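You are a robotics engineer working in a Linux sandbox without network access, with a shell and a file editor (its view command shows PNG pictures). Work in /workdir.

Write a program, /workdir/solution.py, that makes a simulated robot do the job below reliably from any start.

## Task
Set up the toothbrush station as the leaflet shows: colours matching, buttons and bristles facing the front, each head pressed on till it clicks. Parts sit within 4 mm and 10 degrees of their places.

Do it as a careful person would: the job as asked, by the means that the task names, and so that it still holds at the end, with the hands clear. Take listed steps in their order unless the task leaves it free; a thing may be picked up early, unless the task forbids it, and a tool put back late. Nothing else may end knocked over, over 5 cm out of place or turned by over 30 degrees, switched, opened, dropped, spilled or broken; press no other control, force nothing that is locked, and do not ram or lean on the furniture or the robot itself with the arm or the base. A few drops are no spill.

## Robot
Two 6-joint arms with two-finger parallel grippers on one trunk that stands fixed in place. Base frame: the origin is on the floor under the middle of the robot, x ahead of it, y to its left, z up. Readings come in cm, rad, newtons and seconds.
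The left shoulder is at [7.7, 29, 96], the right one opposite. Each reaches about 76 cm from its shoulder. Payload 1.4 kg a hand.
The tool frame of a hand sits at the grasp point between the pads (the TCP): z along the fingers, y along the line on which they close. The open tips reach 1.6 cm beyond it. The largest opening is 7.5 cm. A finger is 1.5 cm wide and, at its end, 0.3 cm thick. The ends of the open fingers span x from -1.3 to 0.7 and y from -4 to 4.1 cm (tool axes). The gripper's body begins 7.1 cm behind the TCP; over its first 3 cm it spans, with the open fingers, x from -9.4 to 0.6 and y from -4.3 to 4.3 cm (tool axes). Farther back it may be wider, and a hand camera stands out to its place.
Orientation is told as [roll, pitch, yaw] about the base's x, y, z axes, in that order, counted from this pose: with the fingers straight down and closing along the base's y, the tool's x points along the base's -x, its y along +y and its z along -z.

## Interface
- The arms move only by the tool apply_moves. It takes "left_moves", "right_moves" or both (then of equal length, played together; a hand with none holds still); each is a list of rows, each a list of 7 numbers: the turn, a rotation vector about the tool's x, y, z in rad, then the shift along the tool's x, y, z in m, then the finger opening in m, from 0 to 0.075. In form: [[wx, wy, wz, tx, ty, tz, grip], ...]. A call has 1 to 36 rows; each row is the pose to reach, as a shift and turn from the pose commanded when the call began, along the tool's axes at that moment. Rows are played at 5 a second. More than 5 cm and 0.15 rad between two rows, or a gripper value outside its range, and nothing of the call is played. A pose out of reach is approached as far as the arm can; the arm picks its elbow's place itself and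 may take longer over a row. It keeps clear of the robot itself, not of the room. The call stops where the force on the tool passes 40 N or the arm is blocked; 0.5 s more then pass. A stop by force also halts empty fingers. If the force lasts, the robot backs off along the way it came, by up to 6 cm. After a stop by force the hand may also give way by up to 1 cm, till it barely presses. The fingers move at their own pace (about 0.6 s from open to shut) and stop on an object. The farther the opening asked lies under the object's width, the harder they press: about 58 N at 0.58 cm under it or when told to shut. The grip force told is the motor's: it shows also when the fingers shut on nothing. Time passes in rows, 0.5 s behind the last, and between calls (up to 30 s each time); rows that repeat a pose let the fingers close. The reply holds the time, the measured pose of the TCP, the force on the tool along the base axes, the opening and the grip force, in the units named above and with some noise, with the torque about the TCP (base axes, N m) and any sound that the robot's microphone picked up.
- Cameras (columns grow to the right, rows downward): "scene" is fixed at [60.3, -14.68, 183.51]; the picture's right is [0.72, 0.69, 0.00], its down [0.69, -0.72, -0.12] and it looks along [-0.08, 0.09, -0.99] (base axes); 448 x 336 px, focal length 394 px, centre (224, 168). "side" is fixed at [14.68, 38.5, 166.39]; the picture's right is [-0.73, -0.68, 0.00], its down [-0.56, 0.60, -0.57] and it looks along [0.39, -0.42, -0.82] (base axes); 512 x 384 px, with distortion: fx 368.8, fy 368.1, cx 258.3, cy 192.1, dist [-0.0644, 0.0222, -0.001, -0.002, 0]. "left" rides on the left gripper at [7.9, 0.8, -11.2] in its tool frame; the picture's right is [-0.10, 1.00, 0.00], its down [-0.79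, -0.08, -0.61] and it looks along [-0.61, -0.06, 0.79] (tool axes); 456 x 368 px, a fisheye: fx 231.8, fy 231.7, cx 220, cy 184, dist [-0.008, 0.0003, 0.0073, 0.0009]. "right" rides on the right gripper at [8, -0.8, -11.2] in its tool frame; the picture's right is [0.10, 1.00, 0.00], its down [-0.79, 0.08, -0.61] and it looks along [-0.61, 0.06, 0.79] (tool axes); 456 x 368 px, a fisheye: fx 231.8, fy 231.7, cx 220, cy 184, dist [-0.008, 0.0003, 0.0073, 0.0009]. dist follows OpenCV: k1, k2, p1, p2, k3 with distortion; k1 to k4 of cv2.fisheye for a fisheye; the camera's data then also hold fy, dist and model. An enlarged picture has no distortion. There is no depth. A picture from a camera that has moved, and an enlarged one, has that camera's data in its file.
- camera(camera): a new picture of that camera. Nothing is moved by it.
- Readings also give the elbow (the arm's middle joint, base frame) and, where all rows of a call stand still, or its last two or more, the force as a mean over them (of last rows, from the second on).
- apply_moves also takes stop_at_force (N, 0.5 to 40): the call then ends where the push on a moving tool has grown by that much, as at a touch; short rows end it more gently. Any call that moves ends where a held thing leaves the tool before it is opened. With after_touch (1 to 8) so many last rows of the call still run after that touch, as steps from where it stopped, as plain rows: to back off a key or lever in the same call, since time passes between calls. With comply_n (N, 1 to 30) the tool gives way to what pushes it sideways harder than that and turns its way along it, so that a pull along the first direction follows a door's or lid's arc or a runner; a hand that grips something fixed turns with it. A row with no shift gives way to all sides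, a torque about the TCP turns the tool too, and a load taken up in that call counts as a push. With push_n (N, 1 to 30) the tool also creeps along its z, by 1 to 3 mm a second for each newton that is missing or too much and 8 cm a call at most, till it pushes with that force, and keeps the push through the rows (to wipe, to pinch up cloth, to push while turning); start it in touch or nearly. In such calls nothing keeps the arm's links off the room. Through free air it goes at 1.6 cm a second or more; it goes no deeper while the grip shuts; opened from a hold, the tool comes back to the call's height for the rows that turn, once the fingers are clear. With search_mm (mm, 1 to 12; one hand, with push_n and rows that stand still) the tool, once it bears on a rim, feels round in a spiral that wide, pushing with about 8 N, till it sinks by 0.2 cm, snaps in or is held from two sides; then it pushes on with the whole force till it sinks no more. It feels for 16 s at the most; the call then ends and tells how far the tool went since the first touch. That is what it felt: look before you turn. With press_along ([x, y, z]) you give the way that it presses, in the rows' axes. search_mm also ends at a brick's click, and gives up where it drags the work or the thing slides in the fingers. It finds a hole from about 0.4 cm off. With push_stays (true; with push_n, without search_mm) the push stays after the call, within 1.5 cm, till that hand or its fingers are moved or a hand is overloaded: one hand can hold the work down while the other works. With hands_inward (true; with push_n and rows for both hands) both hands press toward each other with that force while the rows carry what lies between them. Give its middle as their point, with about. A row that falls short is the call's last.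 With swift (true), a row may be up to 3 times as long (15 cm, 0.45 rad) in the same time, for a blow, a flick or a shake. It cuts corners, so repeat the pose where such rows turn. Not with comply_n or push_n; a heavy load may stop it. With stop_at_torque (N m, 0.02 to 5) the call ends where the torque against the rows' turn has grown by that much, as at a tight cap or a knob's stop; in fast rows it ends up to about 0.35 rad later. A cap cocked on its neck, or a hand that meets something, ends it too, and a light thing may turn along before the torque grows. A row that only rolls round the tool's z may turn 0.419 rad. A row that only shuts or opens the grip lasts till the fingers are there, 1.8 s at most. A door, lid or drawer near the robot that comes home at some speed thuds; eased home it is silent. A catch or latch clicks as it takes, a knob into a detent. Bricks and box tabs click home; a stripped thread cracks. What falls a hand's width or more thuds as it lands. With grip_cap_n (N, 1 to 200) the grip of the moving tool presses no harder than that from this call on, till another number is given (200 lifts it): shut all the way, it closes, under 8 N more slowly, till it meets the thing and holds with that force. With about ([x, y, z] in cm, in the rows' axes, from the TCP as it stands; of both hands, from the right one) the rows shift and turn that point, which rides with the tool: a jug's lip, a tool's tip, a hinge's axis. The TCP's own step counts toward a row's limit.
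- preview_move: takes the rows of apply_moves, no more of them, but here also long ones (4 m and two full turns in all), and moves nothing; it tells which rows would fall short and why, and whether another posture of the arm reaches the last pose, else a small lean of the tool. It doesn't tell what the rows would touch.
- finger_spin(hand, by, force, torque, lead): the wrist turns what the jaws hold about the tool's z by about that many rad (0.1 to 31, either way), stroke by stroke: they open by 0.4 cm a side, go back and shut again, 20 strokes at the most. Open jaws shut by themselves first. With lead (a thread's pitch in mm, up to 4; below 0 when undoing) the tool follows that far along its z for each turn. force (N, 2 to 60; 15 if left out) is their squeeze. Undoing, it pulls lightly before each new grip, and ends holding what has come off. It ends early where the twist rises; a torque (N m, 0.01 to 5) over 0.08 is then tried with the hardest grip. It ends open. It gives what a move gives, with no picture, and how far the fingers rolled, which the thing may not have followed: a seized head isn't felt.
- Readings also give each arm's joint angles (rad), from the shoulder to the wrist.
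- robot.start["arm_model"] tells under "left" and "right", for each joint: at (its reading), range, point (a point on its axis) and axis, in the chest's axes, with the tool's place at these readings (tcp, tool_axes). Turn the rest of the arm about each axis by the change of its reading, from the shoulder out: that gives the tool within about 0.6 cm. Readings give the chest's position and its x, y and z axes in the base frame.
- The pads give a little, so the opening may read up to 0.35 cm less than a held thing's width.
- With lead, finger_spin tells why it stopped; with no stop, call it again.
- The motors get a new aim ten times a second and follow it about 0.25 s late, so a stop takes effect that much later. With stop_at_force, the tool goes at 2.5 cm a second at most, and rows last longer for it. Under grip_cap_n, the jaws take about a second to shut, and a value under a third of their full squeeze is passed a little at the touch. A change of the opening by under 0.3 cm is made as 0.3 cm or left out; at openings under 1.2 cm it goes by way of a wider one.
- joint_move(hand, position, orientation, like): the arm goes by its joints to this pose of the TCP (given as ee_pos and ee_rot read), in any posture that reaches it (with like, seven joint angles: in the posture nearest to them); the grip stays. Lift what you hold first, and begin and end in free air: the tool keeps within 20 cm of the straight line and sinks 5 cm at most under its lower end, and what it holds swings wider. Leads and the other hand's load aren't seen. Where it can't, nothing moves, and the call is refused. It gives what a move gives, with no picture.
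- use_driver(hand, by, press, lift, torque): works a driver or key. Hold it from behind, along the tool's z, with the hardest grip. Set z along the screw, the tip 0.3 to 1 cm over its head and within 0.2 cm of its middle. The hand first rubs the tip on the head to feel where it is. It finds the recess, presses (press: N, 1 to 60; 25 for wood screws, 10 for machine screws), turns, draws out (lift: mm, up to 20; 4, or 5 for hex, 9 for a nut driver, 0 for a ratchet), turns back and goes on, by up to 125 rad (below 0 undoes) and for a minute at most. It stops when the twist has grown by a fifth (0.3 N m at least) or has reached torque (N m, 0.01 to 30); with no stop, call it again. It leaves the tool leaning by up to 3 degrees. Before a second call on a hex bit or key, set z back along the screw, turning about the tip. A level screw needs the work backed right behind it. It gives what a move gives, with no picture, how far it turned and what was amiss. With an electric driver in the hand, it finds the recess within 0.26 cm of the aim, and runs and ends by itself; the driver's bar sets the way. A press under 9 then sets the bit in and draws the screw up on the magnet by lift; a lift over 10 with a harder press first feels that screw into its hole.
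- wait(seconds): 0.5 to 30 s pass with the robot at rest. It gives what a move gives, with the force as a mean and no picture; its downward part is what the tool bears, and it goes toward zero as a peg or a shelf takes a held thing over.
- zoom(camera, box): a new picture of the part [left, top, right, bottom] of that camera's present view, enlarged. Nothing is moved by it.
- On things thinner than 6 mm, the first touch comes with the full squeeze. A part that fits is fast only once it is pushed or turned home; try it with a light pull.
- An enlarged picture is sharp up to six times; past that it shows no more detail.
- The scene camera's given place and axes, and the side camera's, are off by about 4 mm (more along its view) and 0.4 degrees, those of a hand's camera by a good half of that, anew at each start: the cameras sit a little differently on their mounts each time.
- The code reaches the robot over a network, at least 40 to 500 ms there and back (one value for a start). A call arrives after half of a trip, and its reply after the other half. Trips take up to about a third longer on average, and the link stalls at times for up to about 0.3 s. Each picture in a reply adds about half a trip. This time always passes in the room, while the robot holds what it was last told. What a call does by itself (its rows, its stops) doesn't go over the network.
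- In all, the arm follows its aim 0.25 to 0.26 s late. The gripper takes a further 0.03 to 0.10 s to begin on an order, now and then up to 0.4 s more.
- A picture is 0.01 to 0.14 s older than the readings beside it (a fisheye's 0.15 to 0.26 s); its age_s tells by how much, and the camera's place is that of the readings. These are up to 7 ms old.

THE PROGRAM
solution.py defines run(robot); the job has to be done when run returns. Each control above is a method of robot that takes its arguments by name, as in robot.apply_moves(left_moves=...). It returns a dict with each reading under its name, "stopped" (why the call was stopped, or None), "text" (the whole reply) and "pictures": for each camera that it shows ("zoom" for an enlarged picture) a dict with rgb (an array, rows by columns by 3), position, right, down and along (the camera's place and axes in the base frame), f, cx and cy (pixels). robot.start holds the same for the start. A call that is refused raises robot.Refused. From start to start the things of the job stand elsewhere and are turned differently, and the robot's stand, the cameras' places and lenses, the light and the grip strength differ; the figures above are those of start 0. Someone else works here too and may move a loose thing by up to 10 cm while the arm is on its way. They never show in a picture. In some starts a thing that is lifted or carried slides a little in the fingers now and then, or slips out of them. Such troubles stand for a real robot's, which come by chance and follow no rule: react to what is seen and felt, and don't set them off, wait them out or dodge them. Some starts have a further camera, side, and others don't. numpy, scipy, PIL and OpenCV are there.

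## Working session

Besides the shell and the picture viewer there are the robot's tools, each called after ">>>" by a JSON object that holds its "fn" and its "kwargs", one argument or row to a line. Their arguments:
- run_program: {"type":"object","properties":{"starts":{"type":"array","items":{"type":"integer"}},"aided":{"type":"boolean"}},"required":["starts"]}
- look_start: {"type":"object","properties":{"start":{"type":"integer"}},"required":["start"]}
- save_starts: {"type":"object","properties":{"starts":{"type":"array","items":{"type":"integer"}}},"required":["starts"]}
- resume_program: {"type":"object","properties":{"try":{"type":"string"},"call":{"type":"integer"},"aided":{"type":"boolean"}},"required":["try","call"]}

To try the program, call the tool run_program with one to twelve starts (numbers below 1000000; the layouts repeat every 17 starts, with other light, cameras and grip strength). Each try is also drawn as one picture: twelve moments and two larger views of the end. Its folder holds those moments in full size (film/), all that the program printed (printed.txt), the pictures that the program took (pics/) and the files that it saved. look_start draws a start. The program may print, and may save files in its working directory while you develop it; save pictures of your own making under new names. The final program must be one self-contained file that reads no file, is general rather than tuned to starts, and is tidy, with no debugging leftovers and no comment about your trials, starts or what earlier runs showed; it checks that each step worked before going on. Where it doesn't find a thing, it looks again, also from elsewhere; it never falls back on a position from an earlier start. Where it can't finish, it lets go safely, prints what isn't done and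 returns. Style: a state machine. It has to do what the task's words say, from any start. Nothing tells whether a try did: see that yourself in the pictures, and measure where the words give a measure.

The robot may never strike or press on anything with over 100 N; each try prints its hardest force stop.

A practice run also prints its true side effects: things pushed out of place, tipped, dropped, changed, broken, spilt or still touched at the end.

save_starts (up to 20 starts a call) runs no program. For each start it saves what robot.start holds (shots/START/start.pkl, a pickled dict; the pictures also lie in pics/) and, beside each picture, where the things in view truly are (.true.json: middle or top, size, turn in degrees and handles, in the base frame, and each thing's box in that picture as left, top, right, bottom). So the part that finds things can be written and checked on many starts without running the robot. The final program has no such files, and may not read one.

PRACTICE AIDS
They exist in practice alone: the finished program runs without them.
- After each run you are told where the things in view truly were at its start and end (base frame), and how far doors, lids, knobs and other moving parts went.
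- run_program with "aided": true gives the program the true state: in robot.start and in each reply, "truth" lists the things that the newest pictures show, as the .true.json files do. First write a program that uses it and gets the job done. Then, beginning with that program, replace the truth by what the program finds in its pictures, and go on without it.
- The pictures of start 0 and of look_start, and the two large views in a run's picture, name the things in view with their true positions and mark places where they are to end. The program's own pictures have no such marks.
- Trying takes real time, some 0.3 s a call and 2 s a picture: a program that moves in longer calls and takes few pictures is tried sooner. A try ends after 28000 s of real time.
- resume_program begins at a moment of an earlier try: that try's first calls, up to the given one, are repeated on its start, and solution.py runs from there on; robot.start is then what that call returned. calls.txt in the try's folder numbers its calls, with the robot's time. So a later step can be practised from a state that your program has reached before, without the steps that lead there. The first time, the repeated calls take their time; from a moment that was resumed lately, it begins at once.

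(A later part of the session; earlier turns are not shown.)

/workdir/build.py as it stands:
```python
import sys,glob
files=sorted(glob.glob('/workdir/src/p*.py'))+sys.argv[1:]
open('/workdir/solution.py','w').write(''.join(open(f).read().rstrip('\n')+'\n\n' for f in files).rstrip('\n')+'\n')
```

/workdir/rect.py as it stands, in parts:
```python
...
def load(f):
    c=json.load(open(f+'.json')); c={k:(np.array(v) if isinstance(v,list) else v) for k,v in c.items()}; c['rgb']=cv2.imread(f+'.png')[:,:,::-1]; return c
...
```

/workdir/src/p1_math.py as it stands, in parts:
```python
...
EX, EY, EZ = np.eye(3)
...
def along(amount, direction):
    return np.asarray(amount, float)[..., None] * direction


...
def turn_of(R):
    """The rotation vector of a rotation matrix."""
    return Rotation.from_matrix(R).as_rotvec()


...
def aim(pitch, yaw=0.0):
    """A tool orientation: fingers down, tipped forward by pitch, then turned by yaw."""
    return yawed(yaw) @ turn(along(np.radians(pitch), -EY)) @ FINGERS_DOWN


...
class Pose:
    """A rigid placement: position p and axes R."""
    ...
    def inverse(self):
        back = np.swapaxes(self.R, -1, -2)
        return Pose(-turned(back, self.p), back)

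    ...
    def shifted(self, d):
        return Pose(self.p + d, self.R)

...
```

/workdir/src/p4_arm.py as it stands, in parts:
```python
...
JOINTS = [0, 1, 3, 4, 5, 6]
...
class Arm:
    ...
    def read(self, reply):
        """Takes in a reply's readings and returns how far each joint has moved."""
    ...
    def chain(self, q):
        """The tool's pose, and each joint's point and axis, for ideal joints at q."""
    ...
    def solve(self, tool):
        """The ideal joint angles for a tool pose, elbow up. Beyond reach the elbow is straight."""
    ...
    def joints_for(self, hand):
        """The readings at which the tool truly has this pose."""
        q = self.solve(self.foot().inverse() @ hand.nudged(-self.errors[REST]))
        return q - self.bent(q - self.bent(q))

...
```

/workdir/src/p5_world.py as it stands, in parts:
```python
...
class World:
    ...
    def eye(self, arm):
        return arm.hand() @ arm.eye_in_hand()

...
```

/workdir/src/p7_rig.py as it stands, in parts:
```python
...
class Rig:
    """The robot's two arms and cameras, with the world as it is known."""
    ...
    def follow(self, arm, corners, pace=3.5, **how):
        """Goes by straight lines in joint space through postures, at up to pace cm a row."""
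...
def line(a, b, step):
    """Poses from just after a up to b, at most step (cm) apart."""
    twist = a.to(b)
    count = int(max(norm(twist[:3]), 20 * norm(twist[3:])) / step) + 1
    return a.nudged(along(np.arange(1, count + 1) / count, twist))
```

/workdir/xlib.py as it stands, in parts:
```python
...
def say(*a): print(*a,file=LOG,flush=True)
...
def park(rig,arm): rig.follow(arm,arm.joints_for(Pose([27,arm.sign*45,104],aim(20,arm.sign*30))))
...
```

```bash
cd /workdir && head -58 runs/008_start0/log.txt | sed -E 's/\[[^]]*\] \[/[/' | cut -c1-100; python3 - <<'E'
import pickle,numpy as np,cv2
ims=[]
for s in (0,5):
  out=pickle.load(open(f'/workdir/runs/008_start{s}/x.pkl','rb'))
  for side in('left','right'):
    o=[x for x in out if x[0]==side]; E=np.degrees([x[3]-x[4] for x in o])
    im=np.full((320,680,3),255,np.uint8)
    for v in(-1,-.5,0,.5,1): cv2.line(im,(0,int(160-130*v)),(680,int(160-130*v)),(200,200,200))
    for j,c in enumerate([(0,0,0),(0,0,255),(0,160,0),(255,0,0),(255,0,255),(0,160,255)]):
        cv2.polylines(im,[np.c_[np.arange(len(E))*11+5,160-130*E[:,j]].astype(np.int32)],False,c,1,cv2.LINE_AA)
    ims.append(im)
cv2.imwrite('/workdir/tmp/a.png',np.vstack([np.hstack(ims[:2]),np.hstack(ims[2:])]))
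E
```

```text
l wait 7.2 [-0.01 -0.14  0.16 -0.8   0.18 -0.54] [ 1.56 -0.86 -0.22]
l wait 10.9 [-0.   -0.11  0.13 -0.79  0.18 -0.54] [ 1.41 -0.86 -0.27]
l wait 21.6 [ 0.04 -0.03  0.01 -0.64  0.25 -0.47] [ 1.14 -0.66 -0.17]
l stair 22.7 [-0.01  0.1  -0.05 -0.23  0.3  -0.36] [ 1.1 -0.1  1.5]
l stair 23.8 [-0.02  0.24 -0.04 -0.09  0.36 -0.15] [-1.1  0.6  0.9]
l stair 24.8 [ 0.15  0.38 -0.18  0.1   0.48  0.05] [ 0.4 -0.4  1.2]
l stair 25.9 [ 0.02  0.21 -0.06  0.31  0.17  0.18] [-1.3  0.8  0.1]
l stair 27.0 [0.09 0.26 0.05 0.22 0.28 0.3 ] [-2.8  0.8 -0.2]
l stair 28.1 [ 0.05  0.27 -0.01  0.52  0.42  0.39] [-0.7  0.6  0.1]
l stair 29.2 [ 0.13  0.35 -0.02  0.64  0.62  0.44] [-0.3  0.3  0.7]
l stair 30.3 [ 0.13  0.33 -0.18  0.7   0.54  0.29] [-0.3  1.3 -0.2]
l stair 31.4 [ 0.01  0.13  0.01  0.26  0.05 -0.02] [-2.2  0.9 -0.2]
l stair 32.4 [-0.01 -0.06  0.21 -0.06 -0.1  -0.21] [-1.1 -0.1  0.6]
l stair 33.5 [-0.23 -0.07 -0.17 -0.28 -0.43 -0.43] [ 2.1 -0.9 -0.3]
l stair 34.6 [-0.02 -0.09 -0.25 -0.46 -0.28 -0.34] [ 0.5 -0.2 -0.2]
l stair 35.7 [ 0.05 -0.11 -0.16 -0.6  -0.27 -0.24] [-0.1 -0.6 -1.9]
l stair 36.8 [-0.13 -0.12 -0.19 -0.88 -0.53 -0.4 ] [ 0.5  0.6 -1.5]
l stair 37.9 [-0.06 -0.22 -0.17 -0.79 -0.47 -0.51] [-0.7 -0.5 -1.4]
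l stair 39.0 [-0.01 -0.04 -0.03 -0.81 -0.43 -0.62] [ 0.7 -1.1 -0.3]
l stair 40.0 [-0.09 -0.06 -0.08 -0.94 -0.48 -0.77] [ 0.2 -0.2 -1.3]
l stair 41.2 [-0.14 -0.11 -0.13 -1.03 -0.63 -0.55] [ 0.7 -0.6 -1.8]
l stair 42.3 [-0.03 -0.14 -0.11 -0.89 -0.44 -0.72] [ 0.3 -0.4 -0.1]
l stair 43.5 [-0.25 -0.17 -0.14 -0.52 -0.79 -0.61] [ 1.1 -0.4 -0.3]
l stair 44.6 [-0.05  0.01 -0.   -0.28 -0.37 -0.35] [-0.3  0.8 -0.5]
l stair 45.8 [ 0.01  0.21 -0.2  -0.09 -0.22 -0.18] [-1.7  0.5 -0.3]
l stair 46.9 [-0.06  0.3  -0.04  0.07 -0.21 -0.05] [ 0.1 -0.2  0.8]
l stair 48.0 [ 0.15  0.25 -0.02  0.3   0.18  0.17] [-0.8  1.4  0.5]
l stair 49.1 [ 0.05  0.31 -0.22  0.41  0.21  0.2 ] [-1.4  1.6 -0.4]
l stair 50.2 [ 0.02  0.37 -0.08  0.39  0.25  0.23] [-1.1  0.6  0.9]
l stair 51.3 [ 0.12  0.46 -0.06  0.54  0.41  0.27] [ 0.2 -0.2  0.5]
l stair 52.4 [ 0.18  0.45 -0.24  0.81  0.59  0.36] [-1.1 -0.1  0.4]
l stair 53.5 [ 0.07  0.43 -0.2   0.65  0.37  0.43] [-0.7  1.6 -0.3]
l stair 54.5 [ 0.22  0.5  -0.25  0.61  0.68  0.6 ] [0.4 0.8 0.4]
l stair 55.6 [ 0.04  0.45 -0.19  0.68  0.3   0.27] [-0.6  1.1  0.2]
l stair 56.7 [ 0.07  0.49 -0.22  0.74  0.41  0.31] [-0.1  0.8  0.6]
l wait 58.4 [ 0.11  0.5  -0.26  0.65  0.45  0.32] [0.12 0.21 0.64]
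l wait 62.0 [ 0.11  0.5  -0.36  0.75  0.45  0.32] [-0.01  0.14  0.49]
l wait 72.7 [ 0.12  0.48 -0.39  0.63  0.48  0.3 ] [-0.19  0.21  0.46]
l ramp1 73.6 [-0.06  0.12 -0.28 -0.82 -0.68 -0.69] [ 0.2 -0.1 -0.5]
l ramp1 74.5 [0.08 0.56 0.02 0.51 0.63 0.71] [ 0.  -0.1  0.3]
l ramp3 75.8 [ 0.06 -0.2   0.04 -1.02 -0.36 -0.59] [-0.2  0.3 -1. ]
l ramp3 77.1 [0.   0.46 0.01 0.43 0.55 0.4 ] [-1.1  0.2  0.6]
l ramp8 79.4 [-0.06 -0.13 -0.02 -1.1  -0.51 -0.28] [ 0.6  0.2 -1.2]
l ramp8 81.7 [0.02 0.48 0.01 0.57 0.37 0.6 ] [-0.6  1.   0.9]
l ramp20 86.3 [ 0.04 -0.03 -0.07 -1.08 -0.32 -0.6 ] [-0.1  0.3 -1.8]
l ramp20 91.0 [-0.05  0.46 -0.06  0.47  0.13  0.29] [0.1 0.2 0.5]
l pre 93.5 [-0.19  0.02 -0.37 -0.74 -0.64 -0.49] [ 0.  -1.4 -0.7]
l dither 97.6 [ 0.02  0.34 -0.21 -0.14 -0.03 -0.04] [-1.6  0.5  0.1]
l pre 99.9 [ 0.11  0.57 -0.18  0.81  0.55  0.49] [ 0.3 -1.   0.1]
l dither 104.0 [-0.02  0.24 -0.14 -0.19 -0.16 -0.13] [ 0.5 -0.4 -0.6]
l down 105.3 [-0.01  0.54  0.09 -1.13 -0.13 -0.11] [-0.4  1.   0.5]
l down 106.5 [ 0.    0.61  0.11 -1.22 -0.12 -0.1 ] [-0.2  0.6  0.9]
l down 107.8 [ 0.06  0.5   0.09 -1.09 -0.12 -0.1 ] [-0.8 -0.4  0.9]
l down 109.2 [-0.    0.43  0.16 -1.08 -0.12 -0.1 ] [-0.7 -0.2  0.7]
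l down 110.4 [-0.01  0.41  0.1  -1.01 -0.13 -0.1 ] [-0.4  1.2  1.1]
l down 111.7 [-0.01  0.51  0.07 -1.09 -0.13 -0.1 ] [-0.4 -0.2  0.4]
l down 113.0 [-0.05  0.4   0.11 -1.07 -0.16 -0.14] [-0.3  0.5  1.3]
l down 114.3 [ 0.02  0.45 -0.04 -0.92 -0.2  -0.16] [-0.2 -0.1  0.5]
```

View /workdir/tmp/a.png

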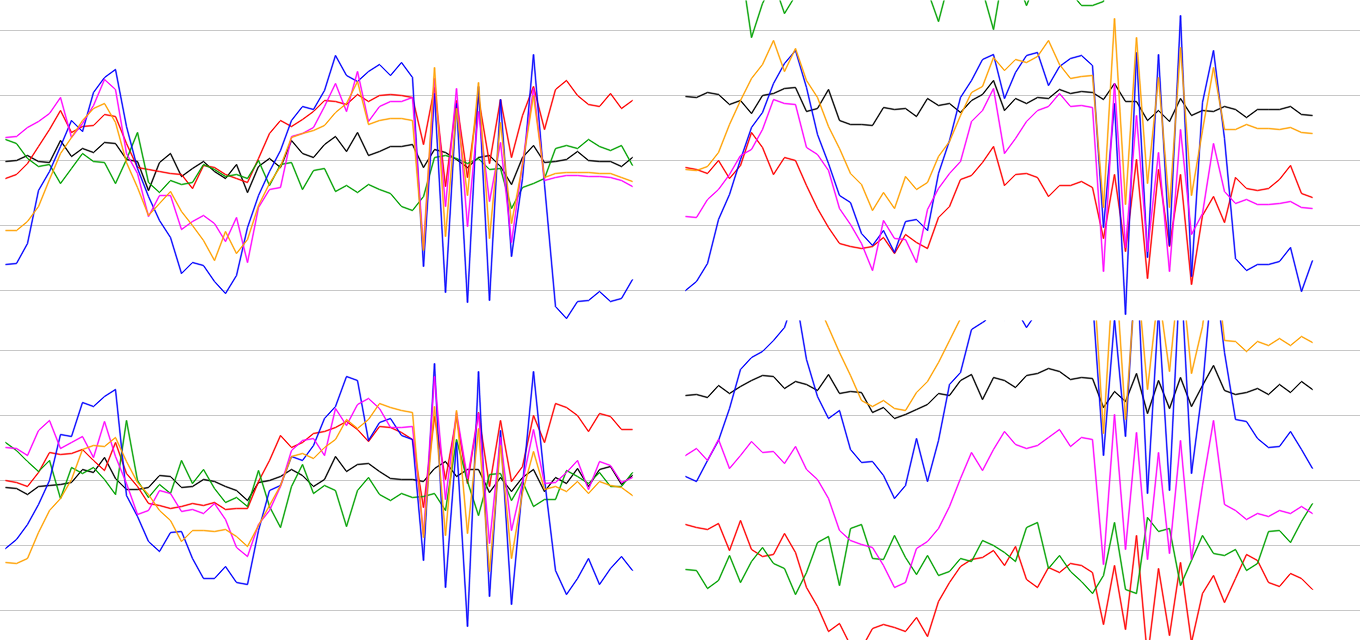

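```bash
cd /workdir && cat > x2.py <<'E'
def run(robot):
    rig=Rig(robot); out=[]
    for a in rig.arms.values(): a.lag=np.radians([.05,.25,.03,.72,.42,.42])
    for side,H in (('right',Pose([52,-5,90],aim(55,30))),):
        L=rig.arms[side]
        park(rig,rig.arms['left'])
        q0=L.joints_for(H); rig.follow(L,q0); told=[L.q+L.trend*L.lag]
        def go(qs,tag):
            rows=L.chain(told[0])[0].inverse()@L.chain(np.array(qs))[0]; qb=L.q.copy()
            r=robot.apply_moves(**{side+'_moves':np.c_[turn_of(rows.R),rows.p/100,np.full(len(qs),.075)].tolist()})
            told[0]=qs[-1].copy(); L.read(r); out.append((side,tag,r['t'],told[0]-q0,L.q-q0,L.force,L.q-qb))
        for i in range(6): go([told[0]]*2,'zero')
        for j in range(6):
            d=np.radians(np.eye(6)[j])
            go([told[0]+d*k*.5 for k in (1,2,3,4)],'pre%d'%j)
            for i in range(10): go([told[0]+0.025*d,told[0]+0.05*d],'j%d'%j)
        for k in range(10):
            T=L.chain(told[0])[0]; go(list(L.solve(T.shifted(along(np.arange(1,4)/3*.2,-EZ)))),'down')
    pickle.dump(out,open('x.pkl','wb'))
    for o in out: say(o[1],np.degrees(o[6]))
E
python3 build.py xlib.py x2.py
```

```text
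(no output)
```

>>> {"fn": "run_program", "kwargs": {
  "starts": [5]
}}

```text
start 5: the program ran to its end; ended at 105 s after 84 calls; force stops 0; side effects: none; picture: runs/009_start5/film.png
truly, at the start (base frame, cm): toothbrush handle middle [43.0, 36.4, 77.0], turned -90.0 degrees; name ring middle [37.0, -9.5, 76.5], turned -90.0 degrees; toothbrush handle middle [43.0, 30.2, 77.0], turned -90.0 degrees; name ring middle [49.0, -9.5, 76.5], turned -90.0 degrees; toothbrush handle middle [43.0, 42.6, 77.0], turned -90.0 degrees; name ring middle [43.0, -9.5, 76.5], turned -90.0 degrees; sand timer middle [29.3, -24.0, 78.3], turned 11.0 degrees; rinsing beaker middle [36.8, -23.9, 79.6], turned 150.0 degrees; brush head middle [48.8, -16.0, 78.9], turned -80.0 degrees; brush head middle [42.8, -16.0, 78.9], turned -98.0 degrees; brush head middle [36.8, -16.0, 78.9], turned -86.0 degrees; toothbrush station middle [42.0, 9.0, 76.7], turned -90.0 degrees; toothbrush board middle [43.0, 9.0, 75.4], turned -90.0 degrees; toothbrush leaflet middle [69.9, 21.3, 87.3], turned -80.0 degrees
truly, at the end (base frame, cm): toothbrush handle middle [43.0, 36.4, 77.0], turned -90.0 degrees; name ring middle [37.0, -9.5, 76.5], turned -90.0 degrees; toothbrush handle middle [43.0, 30.2, 77.0], turned -90.0 degrees; name ring middle [49.0, -9.5, 76.5], turned -90.0 degrees; toothbrush handle middle [43.0, 42.6, 77.0], turned -90.0 degrees; name ring middle [43.0, -9.5, 76.5], turned -90.0 degrees; sand timer middle [29.3, -24.0, 78.3], turned 11.0 degrees; rinsing beaker middle [36.8, -23.9, 79.6], turned 150.0 degrees; brush head middle [48.8, -16.0, 78.9], turned -80.0 degrees; brush head middle [42.8, -16.0, 78.9], turned -98.0 degrees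; brush head middle [36.8, -16.0, 78.9], turned -86.0 degrees; toothbrush station middle [42.0, 9.0, 76.7], turned -90.0 degrees; toothbrush board middle [43.0, 9.0, 75.4], turned -90.0 degrees; toothbrush leaflet middle [69.9, 21.3, 87.3], turned -80.0 degrees
```

```bash
cd /workdir && paste <(head -41 runs/009_start5/log.txt) <(tail -41 runs/009_start5/log.txt)
```

```text
zero [ 0.06  0.07  0.04 -0.4   0.04  0.04]	j3 [-0.   -0.01  0.05 -0.03 -0.   -0.  ]
zero [ 0.    0.02  0.02 -0.04  0.    0.  ]	j3 [ 0.03 -0.02  0.16 -0.03 -0.07 -0.06]
zero [ 0.01 -0.01  0.04 -0.03  0.01  0.  ]	j3 [ 0.01 -0.02  0.02 -0.01  0.01  0.  ]
zero [ 0.    0.05 -0.11  0.18  0.   -0.  ]	j3 [ 0.03  0.02 -0.11  0.21  0.12  0.05]
zero [ 0.01 -0.01  0.07 -0.06  0.01  0.01]	j3 [ 0.01 -0.    0.03 -0.03  0.01  0.  ]
zero [ 0.    0.01  0.01 -0.02  0.    0.  ]	j3 [-0.05  0.03 -0.3   0.67 -0.14 -0.08]
pre0 [ 2.08 -0.04  0.12 -0.2  -0.04 -0.02]	j3 [ 0.02 -0.01  0.02 -0.01  0.1   0.08]
j0 [ 0.02  0.    0.02 -0.02  0.02  0.01]	j3 [0. 0. 0. 0. 0. 0.]
j0 [ 0.22  0.02  0.02 -0.04  0.16  0.03]	j3 [-0.01  0.06  0.01 -0.07 -0.01 -0.  ]
j0 [-0.18  0.03 -0.02 -0.01 -0.28 -0.04]	pre4 [ 0.   -0.04 -0.03  0.27  1.32 -0.  ]
j0 [ 0.07  0.02 -0.02  0.01  0.06  0.04]	j4 [-0.01 -0.01  0.01 -0.01 -0.01 -0.01]
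j0 [-0.03  0.   -0.    0.   -0.09  0.01]	j4 [ 0.    0.01  0.01 -0.02  0.    0.  ]
j0 [ 0.1  -0.02  0.    0.01  0.08  0.06]	j4 [-0.01 -0.01  0.01 -0.01 -0.01 -0.01]
j0 [ 0.06  0.02  0.   -0.02  0.05  0.03]	j4 [0. 0. 0. 0. 0. 0.]
j0 [-0.01  0.01 -0.02  0.01 -0.07 -0.01]	j4 [-0.02 -0.02 -0.02  0.04  0.07  0.06]
j0 [ 0.34 -0.01  0.12 -0.11  0.26  0.1 ]	j4 [0. 0. 0. 0. 0. 0.]
j0 [-0.02 -0.    0.08 -0.08 -0.01 -0.01]	j4 [ 0.15  0.09 -0.02  0.09  0.46 -0.05]
pre1 [-0.09  1.83 -0.05  0.   -0.12 -0.05]	j4 [-0.07 -0.05  0.02 -0.09  0.05 -0.  ]
j1 [0.01 0.04 0.04 0.04 0.06 0.04]	j4 [ 0.    0.01  0.01 -0.02  0.    0.  ]
j1 [-0.02 -0.04  0.21 -0.17 -0.17 -0.08]	j4 [0. 0. 0. 0. 0. 0.]
j1 [-0.01  0.03 -0.02 -0.01 -0.01 -0.  ]	pre5 [ 0.12  0.06 -0.17  0.17  0.36  1.68]
j1 [ 0.02 -0.    0.11 -0.11  0.17  0.08]	j5 [ 0.    0.02 -0.07  0.11  0.03  0.08]
j1 [ 0.04  0.23 -0.05 -0.06 -0.06 -0.05]	j5 [0. 0. 0. 0. 0. 0.]
j1 [ 0.05  0.06 -0.04 -0.02  0.04  0.03]	j5 [0. 0. 0. 0. 0. 0.]
j1 [-0.01  0.02 -0.02  0.01 -0.01 -0.  ]	j5 [0. 0. 0. 0. 0. 0.]
j1 [-0.02  0.17 -0.15  0.21 -0.11 -0.08]	j5 [-0.09 -0.01  0.14 -0.19 -0.08  0.13]
j1 [0. 0. 0. 0. 0. 0.]	j5 [-0.03 -0.06  0.01  0.05  0.07  0.06]
j1 [ 0.02  0.    0.02 -0.02  0.02  0.01]	j5 [ 0.06  0.01 -0.01  0.12  0.07  0.12]
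pre2 [-0.1  -0.01  1.81 -0.02  0.02  0.05]	j5 [-0.06  0.03  0.06 -0.1  -0.11 -0.  ]
j2 [ 0.04  0.02  0.29 -0.07 -0.01 -0.02]	j5 [ 0.01 -0.    0.03 -0.03  0.01  0.  ]
j2 [-0.   -0.01  0.05 -0.03 -0.   -0.  ]	j5 [ 0.01 -0.02  0.02 -0.01  0.01  0.  ]
j2 [-0.02  0.05 -0.03  0.05  0.03  0.02]	down [-0.01  0.08 -0.13  0.17 -0.01 -0.  ]
j2 [-0.11  0.21 -0.17  0.08 -0.09 -0.03]	down [-0.02  0.2   0.38 -0.29 -0.02 -0.01]
j2 [ 0.01 -0.03  0.02  0.01  0.01  0.  ]	down [-0.02  0.24  0.02 -0.15  0.07  0.07]
j2 [0. 0. 0. 0. 0. 0.]	down [ 0.06  0.28  0.28 -0.55  0.    0.  ]
j2 [ 0.    0.01  0.01 -0.02  0.    0.  ]	down [ 0.07  0.36  0.09 -0.45  0.05  0.05]
j2 [ 0.04  0.03  0.17 -0.08 -0.11 -0.05]	down [-0.05  0.15  0.16 -0.42  0.01  0.  ]
j2 [ 0.01 -0.02  0.12 -0.1   0.1   0.08]	down [-0.02  0.2   0.18 -0.38 -0.01 -0.01]
j2 [-0.01 -0.04  0.15  0.06 -0.01 -0.01]	down [ 0.01  0.28  0.13 -0.41  0.01  0.01]
pre3 [ 0.07  0.07 -0.    1.02  0.02 -0.01]	down [ 0.01  0.21  0.03 -0.12  0.01  0.01]
j3 [-0.09 -0.02  0.02  0.11 -0.03 -0.03]	down [-0.05  0.36  0.16 -0.63 -0.15 -0.04]
```

```bash
cd /workdir && python3 - <<'E'
s=open('x2.py').read()
s=s.replace("L.force,L.q-qb))","L.force,L.q-qb,np.array(r[side+'_joint angles'])[JOINTS],r[side+'_elbow'],r[side+'_ee_pos']))")
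s=s.replace("    for o in out: say(o[1],np.degrees(o[6]))","    for o,p in zip(out[1:],out): say(o[1],np.round(1000*(o[7]-p[7])).astype(int),np.round(100*(np.array(o[9])-p[9])).astype(int))")
open('x2.py','w').write(s)
E
python3 build.py xlib.py x2.py
```

```text
(no output)
```

>>> {"fn": "run_program", "kwargs": {
  "starts": [5],
  "aided": true
}}

```text
start 5: the program ran to its end; ended at 105 s after 84 calls; force stops 0; side effects: none; picture: runs/010_start5/film.png
truly, at the start (base frame, cm): toothbrush handle middle [43.0, 36.4, 77.0], turned -90.0 degrees; name ring middle [37.0, -9.5, 76.5], turned -90.0 degrees; toothbrush handle middle [43.0, 30.2, 77.0], turned -90.0 degrees; name ring middle [49.0, -9.5, 76.5], turned -90.0 degrees; toothbrush handle middle [43.0, 42.6, 77.0], turned -90.0 degrees; name ring middle [43.0, -9.5, 76.5], turned -90.0 degrees; sand timer middle [29.3, -24.0, 78.3], turned 11.0 degrees; rinsing beaker middle [36.8, -23.9, 79.6], turned 150.0 degrees; brush head middle [48.8, -16.0, 78.9], turned -80.0 degrees; brush head middle [42.8, -16.0, 78.9], turned -98.0 degrees; brush head middle [36.8, -16.0, 78.9], turned -86.0 degrees; toothbrush station middle [42.0, 9.0, 76.7], turned -90.0 degrees; toothbrush board middle [43.0, 9.0, 75.4], turned -90.0 degrees; toothbrush leaflet middle [69.9, 21.3, 87.3], turned -80.0 degrees
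truly, at the end (base frame, cm): toothbrush handle middle [43.0, 36.4, 77.0], turned -90.0 degrees; name ring middle [37.0, -9.5, 76.5], turned -90.0 degrees; toothbrush handle middle [43.0, 30.2, 77.0], turned -90.0 degrees; name ring middle [49.0, -9.5, 76.5], turned -90.0 degrees; toothbrush handle middle [43.0, 42.6, 77.0], turned -90.0 degrees; name ring middle [43.0, -9.5, 76.5], turned -90.0 degrees; sand timer middle [29.3, -24.0, 78.3], turned 11.0 degrees; rinsing beaker middle [36.8, -23.9, 79.6], turned 150.0 degrees; brush head middle [48.8, -16.0, 78.9], turned -80.0 degrees; brush head middle [42.8, -16.0, 78.9], turned -98.0 degrees; brush head middle [36.8, -16.0, 78.9], turned -86.0 degrees; toothbrush station middle [42.0, 9.0, 76.7], turned -90.0 degrees; toothbrush board middle [43.0, 9.0, 75.4], turned -90.0 degrees; toothbrush leaflet middle [69.9, 21.3, 87.3], turned -80.0 degrees
```

```bash
cd /workdir && paste <(head -41 runs/010_start5/log.txt) <(tail -40 runs/010_start5/log.txt) | expand -t 52
```

```text
zero [0 2 0 0 0 0] [ 0  0 -1]                       j3 [0 0 0 0 0 0] [-1  0 -1]
zero [0 0 0 0 0 0] [-1  0 -1]                       j3 [0 0 2 0 0 0] [-6 -3 -8]
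zero [0 0 0 0 0 0] [0 0 0]                          j3 [0 0 0 0 0 0] [ 0  0 -1]
zero [0 0 0 0 0 0] [ 0  0 -1]                       j3 [2 0 0 0 0 0] [-6  6  3]
zero [0 0 0 0 0 0] [ 0  0 -1]                       j3 [-2  0  1  2  0  0] [ 0 -6 -9]
pre0 [37  0  1 -3  0  0] [-92 170   3]              j3 [ 0  0 -1  2  0  0] [ 0 -2 -1]
j0 [4 0 0 0 0 0] [-8 15  0]                         j3 [0 0 0 0 0 0] [0 1 0]
j0 [0 0 0 0 0 0] [ 0  0 -1]                         j3 [0 0 0 0 0 0] [1 0 0]
j0 [0 0 0 0 0 0] [-1  0 -1]                         pre4 [ 0  2 -4  7 22  0] [ 16 -33  -4]
j0 [0 0 0 0 0 0] [0 5 0]                            j4 [-2  0  0 -2  2  0] [ 4 -6 -1]
j0 [ 1  0  4 -2  0  0] [-10   4 -10]                j4 [2 0 0 0 0 0] [ 0 -1  0]
j0 [ 2  0  0 -2  0  0] [ 1  2 -1]                   j4 [0 0 0 2 2 0] [ 0  0 -1]
j0 [0 0 0 0 0 0] [-2  4  3]                         j4 [0 0 0 0 0 0] [0 0 0]
j0 [0 0 0 0 0 0] [0 1 0]                            j4 [0 0 0 0 0 0] [ 0 -1 -1]
j0 [ 2  1  0 -2  0  0] [-3  6 -1]                   j4 [0 0 0 0 0 0] [0 0 0]
j0 [ 2 -1  0  0  0  0] [-9 12  3]                   j4 [0 0 0 0 0 0] [-1  0  0]
pre1 [-2 34  0  2  0  0] [  -9  -21 -170]           j4 [2 0 0 0 9 2] [ 2 -3  1]
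j1 [ 2  0  0 -2  0  0] [-8  7 -7]                   j4 [0 0 2 0 1 0] [-2  0 -2]
j1 [-2  0  2 -1  0  0] [ 1 -9 -5]                   j4 [0 0 0 0 0 0] [ 0  0 -1]
j1 [0 0 0 0 0 0] [0 1 0]                            pre5 [-2  0 -4  3  2 26] [4 0 5]
j1 [ 0  0  0 -2  0  0] [ 0 -1 -1]                   j5 [0 0 0 0 0 2] [ 0  0 -1]
j1 [ 0  4 -4  2 -1  0] [10  4  5]                   j5 [2 0 0 0 0 0] [-2  5  1]
j1 [0 0 0 0 0 0] [1 0 0]                            j5 [0 0 0 0 0 0] [1 0 1]
j1 [ 0  2 -3  0  0  0] [ 4  4 -4]                   j5 [-2  1 -1  0  0  0] [ 1 -2 -2]
j1 [0 1 0 0 0 0] [  2   1 -11]                      j5 [0 0 0 0 0 0] [0 1 1]
j1 [0 0 0 0 0 0] [0 0 0]                            j5 [2 0 1 0 2 7] [-3  3 -1]
j1 [0 2 1 0 0 0] [-2 -1 -8]                         j5 [0 0 0 0 0 3] [-4  3 -4]
pre2 [ 0  0 35  0  1  0] [ -99  -56 -134]           j5 [ 0 -1  6  0  0  0] [-12 -11 -15]
j2 [0 0 0 0 0 0] [-1  0 -2]                         j5 [0 0 0 0 0 0] [1 0 0]
j2 [0 0 6 0 0 0] [-11  -8 -14]                      j5 [-2  1 -4  0  0  2] [13 -5  7]
j2 [ 0  0  0  0 -1  0] [ 1 -1 -3]                   down [0 0 0 0 0 0] [-2  3 -2]
j2 [0 0 0 0 0 0] [0 0 0]                            down [0 6 0 0 0 0] [ -6  -1 -23]
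j2 [0 0 3 0 1 0] [-12  -5 -12]                      down [ 0  3  4 -1  0  0] [ -8  -9 -24]
j2 [ 0  0  0  0 -1  0] [-1  0 -1]                   down [ 0  4  5 -9  0  0] [-11   2 -30]
j2 [0 0 0 0 0 0] [ 0 -2 -2]                         down [ 0  5  0 -4  0  2] [  5  -2 -21]
j2 [-2  0 -5  0  0  0] [15  3 12]                   down [ 0  5  2 -8  0  0] [  4   4 -17]
j2 [2 0 0 0 0 0] [-4  7  3]                         down [ 2  2  1 -6  0  0] [ 0  4 -8]
j2 [-2  2  0  0  0  0] [ 3 -8 -2]                   down [ 0  5  2 -7  0  0] [ -1  -2 -20]
pre3 [ 2  0  7 21  0  0] [-51 -21 -57]              down [-2  5  2 -5  0  0] [  2   1 -19]
j3 [0 0 0 1 0 0] [-4 -2 -4]                         down [ 2  6  3 -9  0  0] [ -3   5 -21]
j3 [0 0 0 0 0 0] [ 1 -6  2]                         
```

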